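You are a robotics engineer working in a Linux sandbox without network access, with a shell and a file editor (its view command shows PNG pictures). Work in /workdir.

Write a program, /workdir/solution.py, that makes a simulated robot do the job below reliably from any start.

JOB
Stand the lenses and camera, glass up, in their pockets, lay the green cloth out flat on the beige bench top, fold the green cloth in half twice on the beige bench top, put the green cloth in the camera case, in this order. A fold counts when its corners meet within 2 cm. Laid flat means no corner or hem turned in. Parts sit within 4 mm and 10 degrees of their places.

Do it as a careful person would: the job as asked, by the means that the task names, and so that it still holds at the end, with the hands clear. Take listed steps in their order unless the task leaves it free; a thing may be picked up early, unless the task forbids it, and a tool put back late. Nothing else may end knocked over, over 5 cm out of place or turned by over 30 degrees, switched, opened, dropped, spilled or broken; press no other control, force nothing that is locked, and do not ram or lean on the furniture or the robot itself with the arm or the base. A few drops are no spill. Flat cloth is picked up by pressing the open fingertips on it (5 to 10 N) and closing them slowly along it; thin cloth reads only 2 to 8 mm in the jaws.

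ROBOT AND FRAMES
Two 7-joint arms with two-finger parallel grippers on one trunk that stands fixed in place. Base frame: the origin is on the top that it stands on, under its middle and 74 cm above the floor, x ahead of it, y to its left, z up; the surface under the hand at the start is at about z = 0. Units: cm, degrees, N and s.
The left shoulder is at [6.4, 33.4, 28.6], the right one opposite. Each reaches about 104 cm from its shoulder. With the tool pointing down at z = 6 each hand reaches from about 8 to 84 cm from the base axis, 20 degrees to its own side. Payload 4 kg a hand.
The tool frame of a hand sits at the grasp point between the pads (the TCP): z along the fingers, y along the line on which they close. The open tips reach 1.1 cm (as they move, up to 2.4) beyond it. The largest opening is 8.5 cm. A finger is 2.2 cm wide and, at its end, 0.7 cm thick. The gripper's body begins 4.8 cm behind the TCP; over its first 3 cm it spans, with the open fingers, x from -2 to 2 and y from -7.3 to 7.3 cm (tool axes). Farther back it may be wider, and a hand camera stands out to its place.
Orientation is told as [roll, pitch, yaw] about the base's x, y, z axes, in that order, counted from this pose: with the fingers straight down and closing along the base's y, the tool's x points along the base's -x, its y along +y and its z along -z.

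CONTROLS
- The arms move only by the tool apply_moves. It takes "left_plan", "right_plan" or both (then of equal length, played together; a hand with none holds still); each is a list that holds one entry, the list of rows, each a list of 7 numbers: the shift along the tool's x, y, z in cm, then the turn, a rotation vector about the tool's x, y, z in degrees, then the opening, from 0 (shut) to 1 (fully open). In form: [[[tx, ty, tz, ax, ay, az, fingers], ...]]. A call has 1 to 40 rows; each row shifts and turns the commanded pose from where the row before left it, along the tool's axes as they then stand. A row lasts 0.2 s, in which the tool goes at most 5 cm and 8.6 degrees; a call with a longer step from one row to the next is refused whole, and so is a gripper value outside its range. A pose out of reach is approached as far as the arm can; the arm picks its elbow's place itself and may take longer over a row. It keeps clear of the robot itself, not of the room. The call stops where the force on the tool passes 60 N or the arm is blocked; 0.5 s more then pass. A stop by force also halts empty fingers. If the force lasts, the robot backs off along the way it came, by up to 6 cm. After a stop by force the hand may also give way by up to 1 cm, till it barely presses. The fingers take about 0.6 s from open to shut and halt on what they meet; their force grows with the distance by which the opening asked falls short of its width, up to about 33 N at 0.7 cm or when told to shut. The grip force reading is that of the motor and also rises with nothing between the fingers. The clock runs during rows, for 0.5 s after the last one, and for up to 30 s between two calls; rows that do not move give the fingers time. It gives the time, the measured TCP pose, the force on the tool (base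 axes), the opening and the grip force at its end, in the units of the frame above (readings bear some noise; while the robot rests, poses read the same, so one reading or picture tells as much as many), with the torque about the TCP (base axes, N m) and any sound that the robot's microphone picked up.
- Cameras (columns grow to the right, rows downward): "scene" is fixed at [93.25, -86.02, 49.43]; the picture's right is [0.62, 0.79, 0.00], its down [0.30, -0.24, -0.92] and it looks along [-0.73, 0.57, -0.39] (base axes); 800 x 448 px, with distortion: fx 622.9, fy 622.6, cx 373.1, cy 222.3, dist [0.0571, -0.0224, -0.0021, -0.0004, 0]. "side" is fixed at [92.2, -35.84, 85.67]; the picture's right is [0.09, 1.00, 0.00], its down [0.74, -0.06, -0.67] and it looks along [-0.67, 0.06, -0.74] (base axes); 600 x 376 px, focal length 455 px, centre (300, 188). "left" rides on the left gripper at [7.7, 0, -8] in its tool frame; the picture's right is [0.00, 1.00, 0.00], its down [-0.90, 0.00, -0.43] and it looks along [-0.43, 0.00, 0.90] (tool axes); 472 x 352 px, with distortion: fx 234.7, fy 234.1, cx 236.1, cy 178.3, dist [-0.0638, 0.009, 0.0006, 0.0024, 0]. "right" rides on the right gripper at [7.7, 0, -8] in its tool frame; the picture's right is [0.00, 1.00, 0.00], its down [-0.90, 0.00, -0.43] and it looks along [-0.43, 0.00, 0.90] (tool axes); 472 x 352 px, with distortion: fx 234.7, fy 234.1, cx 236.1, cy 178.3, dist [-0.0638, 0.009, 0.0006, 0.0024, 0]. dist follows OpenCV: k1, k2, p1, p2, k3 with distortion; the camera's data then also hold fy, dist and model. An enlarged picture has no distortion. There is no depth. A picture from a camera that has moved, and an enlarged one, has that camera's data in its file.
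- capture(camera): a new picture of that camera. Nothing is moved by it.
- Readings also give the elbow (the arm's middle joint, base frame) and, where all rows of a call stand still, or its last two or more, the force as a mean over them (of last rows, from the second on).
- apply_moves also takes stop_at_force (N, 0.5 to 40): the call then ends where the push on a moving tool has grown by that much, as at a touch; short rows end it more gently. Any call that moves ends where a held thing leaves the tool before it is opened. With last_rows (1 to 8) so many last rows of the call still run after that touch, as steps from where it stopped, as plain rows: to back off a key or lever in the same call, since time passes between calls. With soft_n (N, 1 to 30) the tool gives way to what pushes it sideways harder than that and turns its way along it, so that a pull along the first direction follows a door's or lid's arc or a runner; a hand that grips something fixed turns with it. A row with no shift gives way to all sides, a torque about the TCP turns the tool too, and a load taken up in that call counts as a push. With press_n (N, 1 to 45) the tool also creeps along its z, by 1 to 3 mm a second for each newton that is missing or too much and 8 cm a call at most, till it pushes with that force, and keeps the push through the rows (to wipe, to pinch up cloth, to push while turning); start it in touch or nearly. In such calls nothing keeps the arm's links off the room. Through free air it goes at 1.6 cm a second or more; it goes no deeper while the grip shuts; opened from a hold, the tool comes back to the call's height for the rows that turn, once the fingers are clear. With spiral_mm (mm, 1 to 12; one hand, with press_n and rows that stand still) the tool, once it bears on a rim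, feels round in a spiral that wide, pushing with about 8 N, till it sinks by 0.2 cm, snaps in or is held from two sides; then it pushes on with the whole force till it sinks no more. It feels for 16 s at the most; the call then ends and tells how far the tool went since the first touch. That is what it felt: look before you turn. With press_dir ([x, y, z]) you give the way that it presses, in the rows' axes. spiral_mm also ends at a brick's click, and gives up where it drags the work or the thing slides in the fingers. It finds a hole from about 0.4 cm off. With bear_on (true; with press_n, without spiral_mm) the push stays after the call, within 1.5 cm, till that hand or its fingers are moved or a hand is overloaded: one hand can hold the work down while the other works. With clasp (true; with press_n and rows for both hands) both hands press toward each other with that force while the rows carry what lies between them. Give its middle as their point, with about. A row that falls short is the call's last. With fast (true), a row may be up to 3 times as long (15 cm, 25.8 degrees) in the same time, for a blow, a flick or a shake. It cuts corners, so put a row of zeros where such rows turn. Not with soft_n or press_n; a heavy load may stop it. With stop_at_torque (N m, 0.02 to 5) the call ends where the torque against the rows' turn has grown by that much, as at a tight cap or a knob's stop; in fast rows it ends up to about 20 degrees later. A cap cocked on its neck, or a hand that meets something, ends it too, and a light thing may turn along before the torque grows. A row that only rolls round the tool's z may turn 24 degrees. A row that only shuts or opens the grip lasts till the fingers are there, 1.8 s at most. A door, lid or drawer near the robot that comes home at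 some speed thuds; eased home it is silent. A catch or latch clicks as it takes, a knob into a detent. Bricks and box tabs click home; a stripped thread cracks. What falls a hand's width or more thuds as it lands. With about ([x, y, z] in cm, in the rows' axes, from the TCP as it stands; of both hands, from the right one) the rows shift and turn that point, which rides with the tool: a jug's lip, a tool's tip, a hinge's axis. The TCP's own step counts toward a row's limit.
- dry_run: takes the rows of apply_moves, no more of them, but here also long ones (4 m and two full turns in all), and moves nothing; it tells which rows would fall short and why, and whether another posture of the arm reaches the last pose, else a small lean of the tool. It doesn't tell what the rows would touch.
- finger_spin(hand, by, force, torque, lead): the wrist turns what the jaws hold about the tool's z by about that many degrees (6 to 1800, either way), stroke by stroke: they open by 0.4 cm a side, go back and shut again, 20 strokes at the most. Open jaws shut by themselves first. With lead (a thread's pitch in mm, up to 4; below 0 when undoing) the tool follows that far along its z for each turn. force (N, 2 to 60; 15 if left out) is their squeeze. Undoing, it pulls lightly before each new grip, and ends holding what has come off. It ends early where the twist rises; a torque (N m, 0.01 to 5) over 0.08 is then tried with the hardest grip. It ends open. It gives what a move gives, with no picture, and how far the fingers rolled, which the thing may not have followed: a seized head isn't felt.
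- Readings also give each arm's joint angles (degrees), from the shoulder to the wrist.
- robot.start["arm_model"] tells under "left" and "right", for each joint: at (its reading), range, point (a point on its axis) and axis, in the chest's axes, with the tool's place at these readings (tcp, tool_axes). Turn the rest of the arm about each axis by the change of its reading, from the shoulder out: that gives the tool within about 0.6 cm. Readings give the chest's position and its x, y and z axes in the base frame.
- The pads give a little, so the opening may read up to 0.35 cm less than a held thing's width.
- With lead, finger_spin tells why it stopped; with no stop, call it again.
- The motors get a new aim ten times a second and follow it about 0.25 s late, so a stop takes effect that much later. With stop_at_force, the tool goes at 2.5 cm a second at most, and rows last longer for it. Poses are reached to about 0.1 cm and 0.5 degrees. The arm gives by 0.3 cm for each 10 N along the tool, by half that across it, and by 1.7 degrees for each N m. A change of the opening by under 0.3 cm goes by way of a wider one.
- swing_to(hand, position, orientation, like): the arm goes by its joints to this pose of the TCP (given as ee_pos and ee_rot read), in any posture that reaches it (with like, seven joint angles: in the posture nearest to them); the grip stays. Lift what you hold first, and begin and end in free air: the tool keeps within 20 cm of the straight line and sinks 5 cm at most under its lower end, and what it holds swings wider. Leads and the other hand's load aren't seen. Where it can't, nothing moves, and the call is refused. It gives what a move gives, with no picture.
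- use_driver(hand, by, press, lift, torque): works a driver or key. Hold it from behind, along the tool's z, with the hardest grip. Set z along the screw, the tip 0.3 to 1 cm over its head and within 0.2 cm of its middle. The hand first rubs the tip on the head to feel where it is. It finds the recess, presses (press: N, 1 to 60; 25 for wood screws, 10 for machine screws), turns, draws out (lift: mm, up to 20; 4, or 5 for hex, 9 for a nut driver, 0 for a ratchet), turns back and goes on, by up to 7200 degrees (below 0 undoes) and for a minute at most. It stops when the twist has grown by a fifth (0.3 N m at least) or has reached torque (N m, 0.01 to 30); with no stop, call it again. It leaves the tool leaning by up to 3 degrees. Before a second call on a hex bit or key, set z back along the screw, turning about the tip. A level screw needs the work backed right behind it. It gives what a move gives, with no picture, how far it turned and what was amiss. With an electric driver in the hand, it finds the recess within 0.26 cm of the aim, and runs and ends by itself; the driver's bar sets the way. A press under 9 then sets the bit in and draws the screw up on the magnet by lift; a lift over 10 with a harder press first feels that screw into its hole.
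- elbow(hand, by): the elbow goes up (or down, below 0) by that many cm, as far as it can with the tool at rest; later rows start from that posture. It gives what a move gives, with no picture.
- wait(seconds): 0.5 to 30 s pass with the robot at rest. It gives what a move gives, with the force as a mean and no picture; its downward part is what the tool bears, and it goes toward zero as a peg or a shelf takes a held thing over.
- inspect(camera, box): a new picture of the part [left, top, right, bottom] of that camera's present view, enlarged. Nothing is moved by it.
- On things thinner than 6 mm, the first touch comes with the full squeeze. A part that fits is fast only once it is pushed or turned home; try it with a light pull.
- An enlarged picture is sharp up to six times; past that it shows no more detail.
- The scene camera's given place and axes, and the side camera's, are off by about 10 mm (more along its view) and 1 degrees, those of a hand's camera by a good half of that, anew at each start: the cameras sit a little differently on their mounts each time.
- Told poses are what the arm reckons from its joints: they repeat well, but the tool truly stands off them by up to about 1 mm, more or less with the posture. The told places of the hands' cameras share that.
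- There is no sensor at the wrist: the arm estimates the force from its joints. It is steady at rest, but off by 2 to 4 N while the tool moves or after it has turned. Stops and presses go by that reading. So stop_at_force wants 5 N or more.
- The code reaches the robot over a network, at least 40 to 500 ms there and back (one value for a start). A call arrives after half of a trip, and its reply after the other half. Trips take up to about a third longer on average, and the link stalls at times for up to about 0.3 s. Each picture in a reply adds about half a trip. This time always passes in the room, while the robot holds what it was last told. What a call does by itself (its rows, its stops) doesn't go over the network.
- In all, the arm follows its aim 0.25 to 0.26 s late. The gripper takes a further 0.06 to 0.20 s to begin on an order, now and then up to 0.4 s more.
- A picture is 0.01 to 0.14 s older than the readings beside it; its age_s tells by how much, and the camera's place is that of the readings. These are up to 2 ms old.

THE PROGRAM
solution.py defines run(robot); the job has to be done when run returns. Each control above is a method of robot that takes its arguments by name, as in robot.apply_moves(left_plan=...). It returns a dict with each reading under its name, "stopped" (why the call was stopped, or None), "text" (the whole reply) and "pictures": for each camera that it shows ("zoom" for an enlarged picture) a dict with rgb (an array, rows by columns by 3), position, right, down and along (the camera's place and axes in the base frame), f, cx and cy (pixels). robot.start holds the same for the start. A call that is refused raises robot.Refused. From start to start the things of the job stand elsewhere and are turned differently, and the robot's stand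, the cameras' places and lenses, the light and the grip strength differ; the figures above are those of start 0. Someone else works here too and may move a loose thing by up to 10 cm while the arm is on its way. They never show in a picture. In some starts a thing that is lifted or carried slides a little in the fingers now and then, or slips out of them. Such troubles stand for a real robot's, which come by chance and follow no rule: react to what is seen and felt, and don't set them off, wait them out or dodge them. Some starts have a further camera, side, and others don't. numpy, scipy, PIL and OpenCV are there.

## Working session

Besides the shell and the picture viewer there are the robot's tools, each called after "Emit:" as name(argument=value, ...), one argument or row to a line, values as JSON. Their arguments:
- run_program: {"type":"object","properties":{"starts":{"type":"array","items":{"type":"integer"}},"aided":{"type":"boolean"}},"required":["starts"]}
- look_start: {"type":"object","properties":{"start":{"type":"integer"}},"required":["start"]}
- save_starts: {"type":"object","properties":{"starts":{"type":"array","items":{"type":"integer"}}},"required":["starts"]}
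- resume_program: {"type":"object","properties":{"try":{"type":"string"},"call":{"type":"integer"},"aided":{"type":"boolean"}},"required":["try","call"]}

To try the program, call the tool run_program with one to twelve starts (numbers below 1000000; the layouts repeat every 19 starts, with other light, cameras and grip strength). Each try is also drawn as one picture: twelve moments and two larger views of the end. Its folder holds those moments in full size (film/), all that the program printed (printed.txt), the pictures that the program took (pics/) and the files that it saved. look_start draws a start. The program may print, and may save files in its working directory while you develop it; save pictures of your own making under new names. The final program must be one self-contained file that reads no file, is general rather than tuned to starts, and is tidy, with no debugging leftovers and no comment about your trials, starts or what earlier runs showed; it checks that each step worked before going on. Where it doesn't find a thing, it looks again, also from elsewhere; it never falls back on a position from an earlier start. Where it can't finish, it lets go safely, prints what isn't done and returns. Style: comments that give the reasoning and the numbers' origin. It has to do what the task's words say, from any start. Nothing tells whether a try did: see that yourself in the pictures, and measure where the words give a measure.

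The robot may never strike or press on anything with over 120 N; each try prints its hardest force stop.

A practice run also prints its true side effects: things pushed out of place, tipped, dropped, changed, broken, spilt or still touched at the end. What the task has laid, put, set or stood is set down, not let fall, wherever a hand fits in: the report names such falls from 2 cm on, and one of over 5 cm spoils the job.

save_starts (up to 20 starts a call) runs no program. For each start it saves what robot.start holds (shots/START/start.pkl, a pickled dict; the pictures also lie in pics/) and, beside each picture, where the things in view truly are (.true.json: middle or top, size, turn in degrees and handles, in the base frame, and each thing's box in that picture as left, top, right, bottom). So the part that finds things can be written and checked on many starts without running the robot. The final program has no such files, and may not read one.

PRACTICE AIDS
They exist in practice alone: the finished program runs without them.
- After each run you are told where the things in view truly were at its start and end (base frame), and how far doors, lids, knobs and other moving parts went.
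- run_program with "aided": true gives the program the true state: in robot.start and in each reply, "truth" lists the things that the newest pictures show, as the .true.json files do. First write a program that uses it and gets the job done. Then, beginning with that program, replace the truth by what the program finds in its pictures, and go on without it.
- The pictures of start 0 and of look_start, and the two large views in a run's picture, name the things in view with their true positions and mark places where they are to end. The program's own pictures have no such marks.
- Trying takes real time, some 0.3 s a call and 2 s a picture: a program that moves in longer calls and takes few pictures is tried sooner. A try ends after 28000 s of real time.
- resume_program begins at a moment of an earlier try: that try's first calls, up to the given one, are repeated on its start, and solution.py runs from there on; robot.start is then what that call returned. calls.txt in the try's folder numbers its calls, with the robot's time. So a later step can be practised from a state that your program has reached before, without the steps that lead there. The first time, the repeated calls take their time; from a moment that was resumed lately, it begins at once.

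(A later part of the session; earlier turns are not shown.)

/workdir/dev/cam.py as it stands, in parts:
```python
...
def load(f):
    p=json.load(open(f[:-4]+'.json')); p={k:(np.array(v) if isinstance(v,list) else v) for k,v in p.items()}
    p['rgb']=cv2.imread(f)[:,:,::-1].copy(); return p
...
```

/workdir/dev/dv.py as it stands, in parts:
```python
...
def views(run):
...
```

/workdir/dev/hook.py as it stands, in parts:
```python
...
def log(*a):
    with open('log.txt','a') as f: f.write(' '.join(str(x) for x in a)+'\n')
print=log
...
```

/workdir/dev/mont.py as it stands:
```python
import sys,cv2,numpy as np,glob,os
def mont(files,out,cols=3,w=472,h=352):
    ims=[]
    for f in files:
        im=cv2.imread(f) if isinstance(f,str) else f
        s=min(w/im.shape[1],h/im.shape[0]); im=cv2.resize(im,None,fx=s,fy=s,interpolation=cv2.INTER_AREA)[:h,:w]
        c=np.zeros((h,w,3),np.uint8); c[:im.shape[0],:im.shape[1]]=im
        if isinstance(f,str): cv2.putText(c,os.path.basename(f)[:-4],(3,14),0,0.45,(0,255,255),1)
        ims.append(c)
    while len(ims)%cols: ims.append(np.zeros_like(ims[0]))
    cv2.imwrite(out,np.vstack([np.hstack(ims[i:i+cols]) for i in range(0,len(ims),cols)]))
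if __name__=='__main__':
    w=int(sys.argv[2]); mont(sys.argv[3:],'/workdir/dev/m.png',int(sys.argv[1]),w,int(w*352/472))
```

```bash
cd /workdir && sed -n 38,46p runs/009_start25/calls.txt | cut -c1-600; cat dev/exp4.py
```

```text
38 97.3 s inspect
39 98.8 s apply_moves
40 101.1 s apply_moves
41 112.6 s apply_moves
42 115.3 s apply_moves
43 116.6 s apply_moves
44 118.2 s apply_moves
45 119.7 s apply_moves
46 122.0 s apply_moves

def start_up(rig):
    for t in rig.robot.start.get('truth',[]):
        if 'centre' in t: _TR[t['name']]=t
    rig.swing('right',np.array([40,-45,40.]),tool_axes(180)); rig.swing('left',np.array([43,12,40.]),tool_axes(180))
    v0=rig.look('left'); vr=rig.look('right'); case=find_case(v0); vs=[v0]
    strip=case.to_base([Case.POCKET_X,0,3.3])
    for h in HANDS:
        out=bearing(strip-shoulder(h))
        for (d,sl,to,tw),o in zip(((24,22,out+90,-70),(34,0,0,0),(24,22,out-90,70)),(8.5,8.5,4.0)):
            rig.glide({h:[(*viewpoint(h,strip,d,sl,to,tw),o)]},rest=3); vs.append(rig.look(h,case.strip()))
            if d!=34: p,a=rig.pose(h); rig.look(h,p+box_points([0,0,0.5],[1.2,o/2+1.8,2.0])@a.T)
        if h=='left': rig.glide({h:[(np.array([40,case.pose[1]+32,35.]),tool_axes(180),8.5)]}); rig.raise_elbow(h)
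    case,e=fit_case(case,vs,[rig.mount[h] for h in HANDS]); log('CASE',case.pose,e,rig.mount)
    return case,vr

def tip_of(rig,h):
    p,a=rig.pose(h); return p+tip_reach(0)*a[:,2]
def yaw_of(rig,h): return lean_and_yaw(rig.pose(h)[1])[1]
def gap(a,b): return (length(a[0][:,None]-b[0])-a[1][:,None]-b[1]).min()
def pinch_pose(rig,hand,edge,inward,bite,opening,offs,flips):
    best=None; other=hand_balls(*rig.pose(OTHER[hand]),rig.width(OTHER[hand]))
    for off in offs:
        for flip in flips:
            for tilt in np.arange(-52,53,4):
                way=inward+off
                axes=turn(heading(way-90),2)@turn(heading(way),tilt)@tool_axes(way+flip)
                low=np.array([-np.clip(axes[2,0]*5,-0.7,0.7),0,tip_reach(opening)])
                p=edge+heading(way)*(bite-opening/2)-axes@low; p[2]=-axes[2,2]*tip_reach(opening)+1.1*abs(axes[2,0])
                s=strain(hand,p,axes); s2=strain(hand,p+6*UP,axes)
                c=300*max(max(s,s2)-0.97,0)+abs(off)/4+abs(tilt)/2+2*s+(50 if axes[2,0]<-0.42 else 0)+10*max(2.5-gap(other,hand_balls(p,axes,opening)),0)
                if best is None or c<best[0]: best=c,p,axes,way,off,tilt,s
    log('pinch',hand,edge,'inward %.0f off %d tilt %d strain %.2f'%(inward,*best[4:]))
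    return best[1:4]
def pinch(rig,hand,edge,inward,bite,offs=(0,),flips=(90,-90),spare=1.3):
    opening=bite+spare
    p,axes,way=pinch_pose(rig,hand,edge,inward,bite,opening,offs,flips)
    rig.glide({hand:[(p+7*UP,axes,opening)]}); rig.raise_elbow(hand); rig.glide({hand:[(p+0.7*UP,axes)]},speed=12)
    down=(axes.T@-UP).tolist()
    rig.move({hand:[rig.pose(hand)]},rest=2,press_n=7,press_dir=down)
    p,axes=rig.pose(hand)
    rig.move({hand:[(p+heading(way)*opening/2-(tip_reach(0)-tip_reach(opening))*axes[:,2],axes,0.0)]},speed=3.5,rest=1,press_n=7,press_dir=down)
    p,axes=rig.pose(hand)
    rig.move({hand:[(p+0.8*UP,axes)]},speed=10,rest=1)
    p,axes=rig.pose(hand)
    rig.look(hand,box_points(p+axes[:,2]*1.5,3)); cl()
    ok=rig.width(hand)>0.04
    log('PINCH bite',bite,'ok' if ok else 'MISS',rig.width(hand),'tip',tip_of(rig,hand))
    if not ok: rig.move({hand:[(p+7*UP,axes)]})
    return ok
def pinch2(rig,hand,edge,inward,bite,**k):
    for more in (0,1.0,2.0):
        if pinch(rig,hand,edge,inward,bite+more,**k): return bite+more
    raise Trouble('no pinch')
def see(rig,hand,middle,dist=38,square=False):
    rig.glide({hand:[(*viewpoint(hand,middle,dist,twist=square*wrap(180-easy_yaw(hand,middle))),8.5)]},rest=1)
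    v=rig.look(hand); cl()
    return Outline(v,cloth_rim(v))
def release(rig,hands,w=3.5):
    rig.move({h:[(*rig.pose(h),w)] for h in hands},speed=10,rest=1)
    rig.move({h:[easy_pose(h,tip_of(rig,h)+9*UP,yaw_of(rig,h))] for h in hands},speed=15)
def carry(rig,ways,speed=15,**k):
    rig.glide({h:[easy_pose(h,np.array(t,float),y) for t,y in w] for h,w in ways.items()},speed=speed,**k)
def fold(rig,ends,yaws,h_rel):
    ways={}
    for h in HANDS:
        a=tip_of(rig,h); b=at_height(ends[h],h_rel); L=length((b-a)[:2])/2; y0=yaw_of(rig,h)
        ways[h]=[(a+(b-a)*s+UP*np.sin(t)*(0.8*L-(a[2]+b[2])/2),y0+s*yaws[h]) for t in np.linspace(0,np.pi,9)[1:] for s in [(1-np.cos(t))/2]]
    carry(rig,ways,speed=12,rest=1); snap(rig,'scene'); cl(); log('tips',[tip_of(rig,h) for h in HANDS])

def run(robot):
    rig=Rig(robot); case,vr=start_up(rig)
    i={0:0,1:1,3:2,2:3,4:4,7:5,5:6,6:7,8:8,10:9,11:10,9:11}[layout()]
    BITE=(1.6,2.3,3.0)[(i+i//3)%3]; HREL=(1.0,2.5)[i%2]; F2='acde'[i//3]
    log('VARIANT bite',BITE,'h',HREL,'fold2',F2)
    yL=min(case.pose[1]-12-2,-17); mid=np.array([40,yL-17.5,0])
    def survey(name,m=mid,dist=46):
        rig.glide({'left':[(np.array([40,yL+30,30.]),tool_axes(140),8.5)]}); rig.raise_elbow('left')
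        o=see(rig,'right',m,dist,True); c,g=o.corners()
        log('SURVEY',name,'area %.0f'%o.area,c[:,:2].round(1).tolist(),'gaps',g,'sides',length(c-np.roll(c,-1,0)),'wav %.2f'%o.waviness(c),'edge',front_edge(o.view,m[1]))
        return o,c,g
    heap=Outline(vr,cloth_rim(vr)).middle
    def grab(h,middle,score):
        for k in range(3):
            o=see(rig,h,middle); tips=o.tips(); log('tips',[(t[0][:2].round(1).tolist(),round(t[2])) for t in tips])
            t=max(tips,key=lambda t:score(t,o))
            if pinch(rig,h,t[0],t[1],3.0+0.7*k,offs=(0,20,-20,40,-40),spare=1.6): return
        raise Trouble('no pinch')
    def spread(ins,yaws,x_end,h_end,feel):
        ys={'left':yL-ins,'right':yL-35+ins}
        def both(way,less=0,**k): carry(rig,{h:[((x,ys[h]-SIDE[h]*less,z),yaws[h]) for x,z in way] for h in HANDS},**k)
        both([(48,22),(58,37)],less=2 if feel else 0.3)
        if feel:
            log('STRETCH',rig.move({h:[easy_pose(h,np.array([58,ys[h]+SIDE[h]*1.0,37]),yaws[h])] for h in HANDS},speed=2,stop_at_force=6)); cl()
            d=length(tip_of(rig,'left')-tip_of(rig,'right')); log('span',d); ins=(35-d)/2+0.4; ys={'left':yL-ins,'right':yL-35+ins}
        both([(62,37)],rest=2); snap(rig,'scene'); cl()
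        both([(62,12),(58,6),(x_end+8,5),(x_end,h_end)]); snap(rig,'scene'); cl()
    for attempt in range(2):
        grab('right',heap,lambda t,o:length(t[0]-o.middle)-t[2]/10+0.3*t[0][0])
        p=tip_of(rig,'right'); T=np.array([38,yL-2,0.])
        lv=viewpoint('left',T+12*UP,38,65,-80)
        rig.glide({'right':[easy_pose('right',np.array([p[0],p[1]+5,33]),160),easy_pose('right',T+46*UP,180)],'left':[rig.pose('left'),lv]},rest=3)
        v=rig.look('left'); cl()
        rays=v.rays(cloth_rim(v)); n=unit(at_height(T-v.eye,0)); P=v.eye+rays*((T-v.eye)@n/(rays@n))[:,None]
        low=P[P[:,2].argmin()]; hang=46-low[2]; log('low',low,'hang',hang)
        carry(rig,{'right':[(T+(hang+1)*UP,180),(T+[0,-0.6*hang,0.5*hang],180),(T+[0,-hang-4,3.5],160)]})
        grab('left',T+[0,-10,0],lambda t,o:length(t[0]-tip_of(rig,'right'))-t[2]/20)
        d=length(tip_of(rig,'left')-tip_of(rig,'right')); log('span',d)
        yaws={h:yaw_of(rig,h) for h in HANDS}
        lim=lambda h,y:easy_yaw(h,mid+[0,16*SIDE[h],0])+np.clip(wrap(y-easy_yaw(h,mid+[0,16*SIDE[h],0])),-85,85)
        yaws={h:lim(h,yaws[h]) for h in HANDS}; ys={'left':yL-2,'right':yL-2-d}
        carry(rig,{h:[((x,ys[h],z),yaws[h]) for x,z in [(48,22),(61,35)]] for h in HANDS},rest=2); snap(rig,'scene'); cl()
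        carry(rig,{h:[((x,ys[h],z),yaws[h]) for x,z in [(61,12),(57,6),(23,3)]] for h in HANDS})
        release(rig,['right'],5)
        grab('right',np.array([42,yL-20,0.]),lambda t,o:t[0][0]-t[2]/20)
        a,b=tip_of(rig,'left'),tip_of(rig,'right'); log('span',length(a-b))
        rot=wrap(-90-bearing(b-a)); yaws={'right':lim('right',yaw_of(rig,'right')+rot),'left':lim('left',yaws['left']-45)}
        spread(2.2,yaws,23,2.0,True); release(rig,HANDS,5)
        o,c,g=survey('rough'); heap=o.middle
        if g[2:].max()<1.0 and 32.5<length(c[2]-c[3])<36.5: break
    else: return
    def hem(a,b,bite):
        along=unit(b-a); inward=bearing(along)+90
        if heading(inward)@(o.middle-a)<0: inward+=180
        flip=wrap(90-inward); flip=90*np.sign(flip)
        return {h:pinch2(rig,h,e,inward,bite,flips=(flip,)) for h,e in (('right',b-1.6*along),('left',a+1.6*along))}
    hem(c[3],c[2],BITE)
    spread(1.75,{h:90 for h in HANDS},21.5+BITE,HREL,False); release(rig,HANDS)
    o,c,g=survey('flat')
    b=hem(c[0],c[1],BITE); u=unit(c[2]-c[3]); w=unit(c[3]-c[0]+c[2]-c[1])
    fold(rig,{'left':c[3]+1.6*u-b['left']*w,'right':c[2]-1.6*u-b['right']*w},{h:0 for h in HANDS},HREL); release(rig,HANDS)
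    o,c,g=survey('fold1',mid+[7,0,0],34)
    for k in (2,3): rig.look('right',box_points(c[k],[5,5,0]))
    B2=BITE+0.7
    s0,f0,s1,f1=(c[1],c[2],c[0],c[3]) if F2=='e' else (c[0],c[3],c[1],c[2])
    go=unit(f1-f0+s1-s0); ac=unit(f0-s0); G=bearing(go); sg=np.sign(go[1])
    br=pinch2(rig,'right',f0-1.8*ac,G,B2,flips=(90*sg,),spare=1.8)
    if F2=='a': bl=pinch2(rig,'left',s0+1.6*ac,G,B2,flips=(90*sg,),spare=1.8); end=s1+1.6*ac-bl*go; dy=-30
    if F2=='c': bl=pinch2(rig,'left',s0,G+45,B2+0.7,flips=(-90,)); end=s1+0.7*bl*(ac-go); dy=-90
    if F2=='d': bl=pinch2(rig,'left',s0+1.6*go,G+90,BITE,flips=(90,)); end=s1+bl*ac-1.6*go; dy=-60
    if F2=='e': bl=pinch2(rig,'left',s0+0.8*go,G-68,BITE,flips=(90,)); end=s1+0.93*bl*ac-(0.8+0.37*bl)*go; dy=100
    fold(rig,{'left':end,'right':f1-1.8*ac-br*go},{'left':dy,'right':0},HREL+0.3); release(rig,HANDS)
    o,c,g=survey('fold2',(s1+f1)/2-8.7*go,26)
    # transfer by the edge that faces the case
    bay=case.to_base([3.4,0,1.3]); ac=unit(c[3]-c[0]); G=bearing(ac)-90; B3=B2+0.7
    if F2=='e':
        bs={h:pinch2(rig,h,e,G,B3,flips=(-90,),spare=1.8) for h,e in (('right',c[3]-2*ac),('left',c[0]+2*ac))}
    elif i%3==0:
        bs={'right':pinch2(rig,'right',c[3]-2*ac,G,B3,flips=(-90,)),'left':pinch2(rig,'left',c[0]+2.5*heading(G),G+90,B2,flips=(90,))}
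    else: bs={'right':pinch2(rig,'right',(c[3]+c[0])/2,G,B3,flips=(-90,))}
    ways={}
    for h in bs:
        a=tip_of(rig,h); e=at_height(a-c.mean(0)+bay,1.3+HREL+0.3); y=yaw_of(rig,h)
        ways[h]=[(at_height(a+[0,3,0],7),y),(at_height(e-[0,20,0],9),y),(at_height(e-[0,4,0],7),y),(e+[0,0.8,0],y)]
    carry(rig,{h:w[:2] for h,w in ways.items()},speed=10); snap(rig,'scene'); cl()
    carry(rig,{h:w[2:] for h,w in ways.items()},speed=10); snap(rig,'scene'); cl()
    release(rig,list(bs))
    rig.glide({'left':[(np.array([42,case.pose[1]+32,30.]),tool_axes(170),8.5)]})
    see(rig,'right',bay,30,True); log('END')
```

```bash
cd /workdir && grep -rhoE 'the commanded pose.{0,160}' runs/00[1-8]*/ --include=*.txt | sed -E 's/[-0-9.]+/N/g' | sort | uniq -c | sort -rn | head; grep -rhE 'commanded pose' runs/00[1-5]*/ --include=*.txt | head -5 | cut -c1-400; ls runs/009_start25 | grep -v '^v[0-9]'
```

```text
      7 the commanded pose is now the measured one
      6 the commanded pose now lies on the row's line, as far along as the tool got
      5 the commanded pose now l
      2 the commanded pose is now the measured one stops so far: N
      1 the commanded pose now lies on the row's line, as far along as the tool got [('r', [N, N, N], [N, N, N], [N, N, N], N, N)]
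      1 the commanded pose now li
      1 the commanded pose is now the measured one [('l', [N, N, N], [N, N, N], [N, N, N], N, N)]
move 5 sim 3.8 real 4.0 stopped in row 5 (left hand): the arm was blocked (upper arm on something outside); the commanded pose is now the measured one [('l', [44.37, 18.29, 15.62], [-27.7, -0.9, -1.5], [-1.7, 1.1, 1.1], 8.53, 0.0)]
move 6 sim 2.3 real 11.8 stopped in row 5 (right hand): the force on the tool changed by as much as was asked; the commanded pose now lies on the row's line, as far along as the tool got [('r', [27.21, -74.04, 2.49], [0.1, 0.0, 45.1], [2.6, -1.0, 2.0], 3.4, 0.0)]
calls.txt
film
film.png
log.txt
pics
printed.txt
solution.py
views.pkl
```

```bash
cd /workdir && cat dev/dv.py && cat > dev/q1.py <<'EOF'
import sys,re; sys.path.insert(0,'dev')
from dv import *
ims=[]
for s in (31,34,13):
    L=open(f'runs/009_start{s}/log.txt').read().split('\n')
    ns=[int(L[i-1].split()[1]) for i,l in enumerate(L) if l.startswith('case near')][:4]
    ims+=[cv2.imread(f'runs/009_start{s}/v{n:03d}.png')[:,:,::-1] for n in ns]
mont(ims,'dev/m.png',4,400,298)
EOF
python3 dev/q1.py
```

```text
import sys,pickle,glob,os
sys.path.insert(0,'/workdir/dev')
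for f in sorted(glob.glob('/workdir/src/*.py')): exec(compile(open(f).read(),f,'exec'))
from mont import mont
np.set_printoptions(precision=2,suppress=True,linewidth=200)
def views(run):
    run=glob.glob('/workdir/runs/'+run)[0]; out={}; M={h:np.zeros(6) for h in HANDS}
    with open(run+'/views.pkl','rb') as f:
        while 1:
            try: d=pickle.load(f)
            except EOFError: break
            d['pic']['rgb']=cv2.imread(run+'/v%03d.png'%d['n'])[:,:,::-1]
            M[d['hand']][:]=d['mount']
            v=View(d['pic'],M[d['hand']],d['pose'][d['hand']],d['width'][d['hand']]); v.d=d; v.n=d['n']; v.truth=d['truth']; out[d['n']]=v
    return out
S6=(3,4,6,7,8,9,10,13,15,16,17,18)
def cal6(s):
    V=views(f'006_start{s}'); cy=V[10].truth['camera case']['centre'][1]
    for ns,pv in (((18,19,21),20),((10,11,13),12)):
        vs=[V[n] for n in ns]; c,e=fit_case(vs,[find_strip(v,Case(36.5,cy,0)) for v in vs],[V[pv].mount],[V[pv]])
    return V,c,e
def ortho(v,c,half,s=10,z=0,img=None):
    X,Y=np.meshgrid(np.arange(-half,half,1/s)+c[0],np.arange(-half,half,1/s)+c[1],indexing='ij')
    uv=v.pixels(np.dstack([X,Y,X*0+z])).astype(np.float32)
    return cv2.remap(v.rgb[:,:,::-1] if img is None else img,uv[...,0],uv[...,1],cv2.INTER_LINEAR)
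def dots(im,uv,col=(0,0,255),k=1,r=1):
    for q in np.reshape(uv,(-1,2)):
        if np.all(np.abs(q)<3000): cv2.circle(im,tuple(np.round(((q+.5)*k-.5)*16).astype(int).tolist()),int(16*r),col,-1,cv2.LINE_AA,4)
```

View /workdir/dev/m.png

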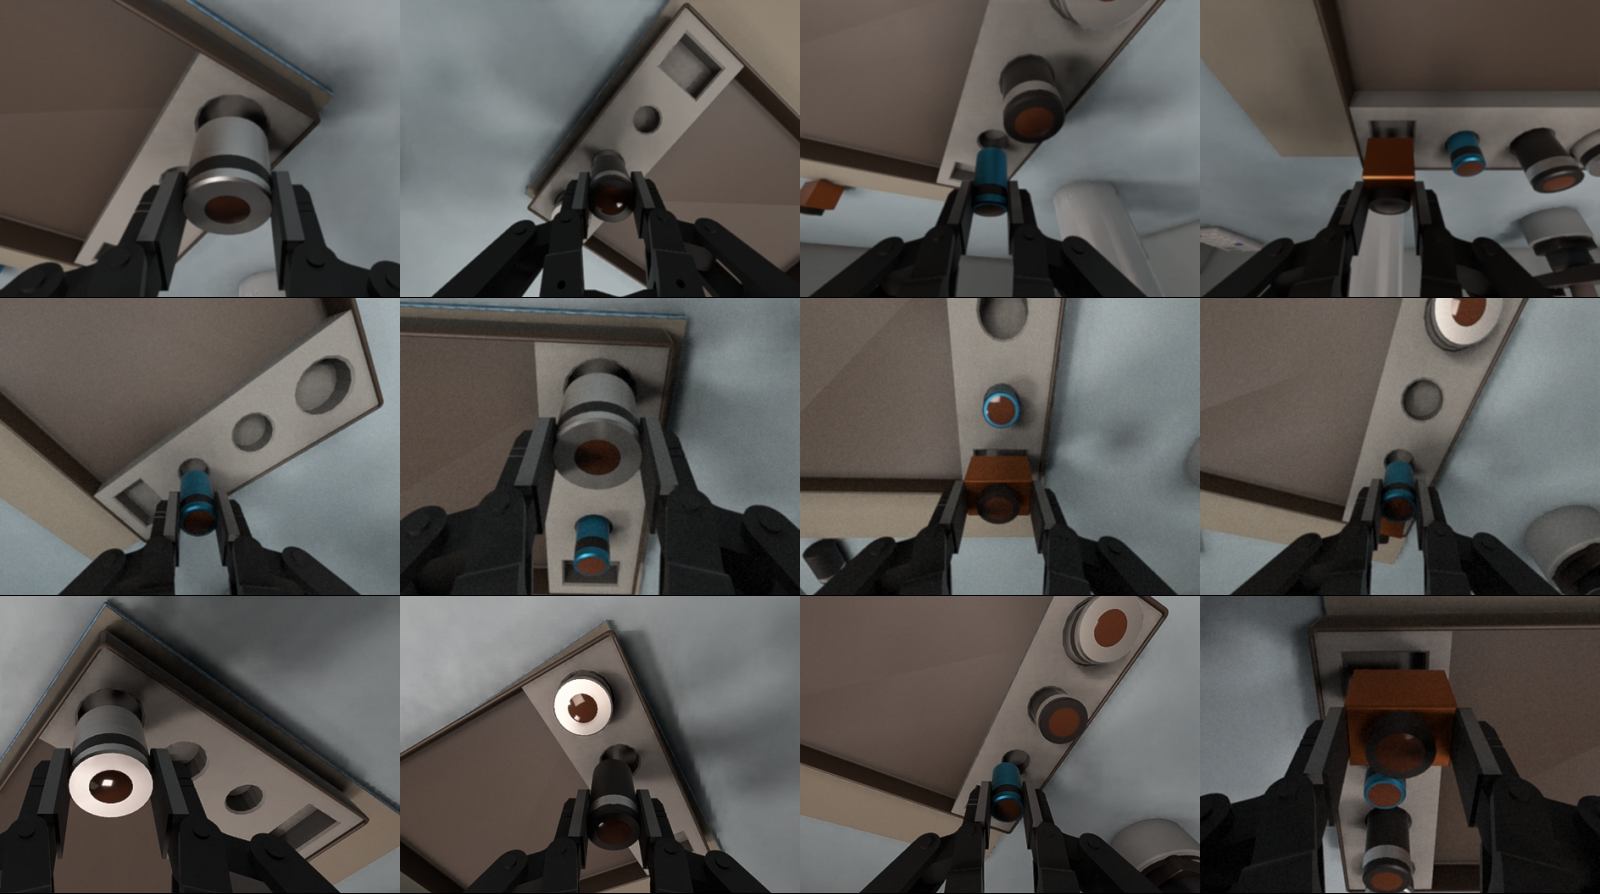

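```bash
cd /workdir && cat > dev/q2.py <<'EOF'
import sys,re,pickle,numpy as np,glob
run=sys.argv[1]
for d in sorted(glob.glob(f'runs/{run}_start*')):
    last={}
    with open(d+'/views.pkl','rb') as f:
        out=[]
        while 1:
            try: x=pickle.load(f)
            except EOFError: break
            for n,t in x['truth'].items():
                c=np.array(t['centre'])
                if n in last and np.linalg.norm(c-last[n])>1.8:
                    near=min(np.linalg.norm((p[0]-c)) for p in x['pose'].values())
                    if n in('camera case','green cloth') or (near>4 and last[n][2]<4.6): out.append((x['n'],n[:10],last[n].tolist(),c.tolist()))
                last[n]=c
    print(d[-7:],out[:4])
EOF
python3 dev/q2.py 009
```

```text
start13 []
start22 [(17, 'silver len', [53.9, 49.9, 1.9], [52.9, 58.6, 1.9])]
start23 [(28, 'gold lens', [36.4, 17.7, 4.3], [36.4, 17.8, 2.1])]
start25 [(32, 'gold lens', [36.9, 18.4, 4.2], [36.9, 18.5, 2.1])]
start26 [(105, 'blue camer', [28.0, 23.5, 3.7], [29.8, 22.4, 3.7]), (105, 'camera cas', [39.0, 14.5, 2.2], [39.7, 12.3, 2.2]), (130, 'blue camer', [29.8, 21.3, 3.7], [31.4, 20.2, 3.7]), (130, 'camera cas', [39.5, 10.6, 2.2], [39.8, 8.6, 2.2])]
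start27 [(40, 'blue camer', [42.6, 45.4, 1.5], [44.5, 43.2, 2.1])]
start28 [(31, 'black lens', [48.1, -0.5, 4.5], [47.9, -0.4, 2.7]), (160, 'camera cas', [37.0, 15.1, 2.2], [37.4, 13.3, 2.2])]
start29 []
start31 []
start33 []
start34 []
start37 []
```

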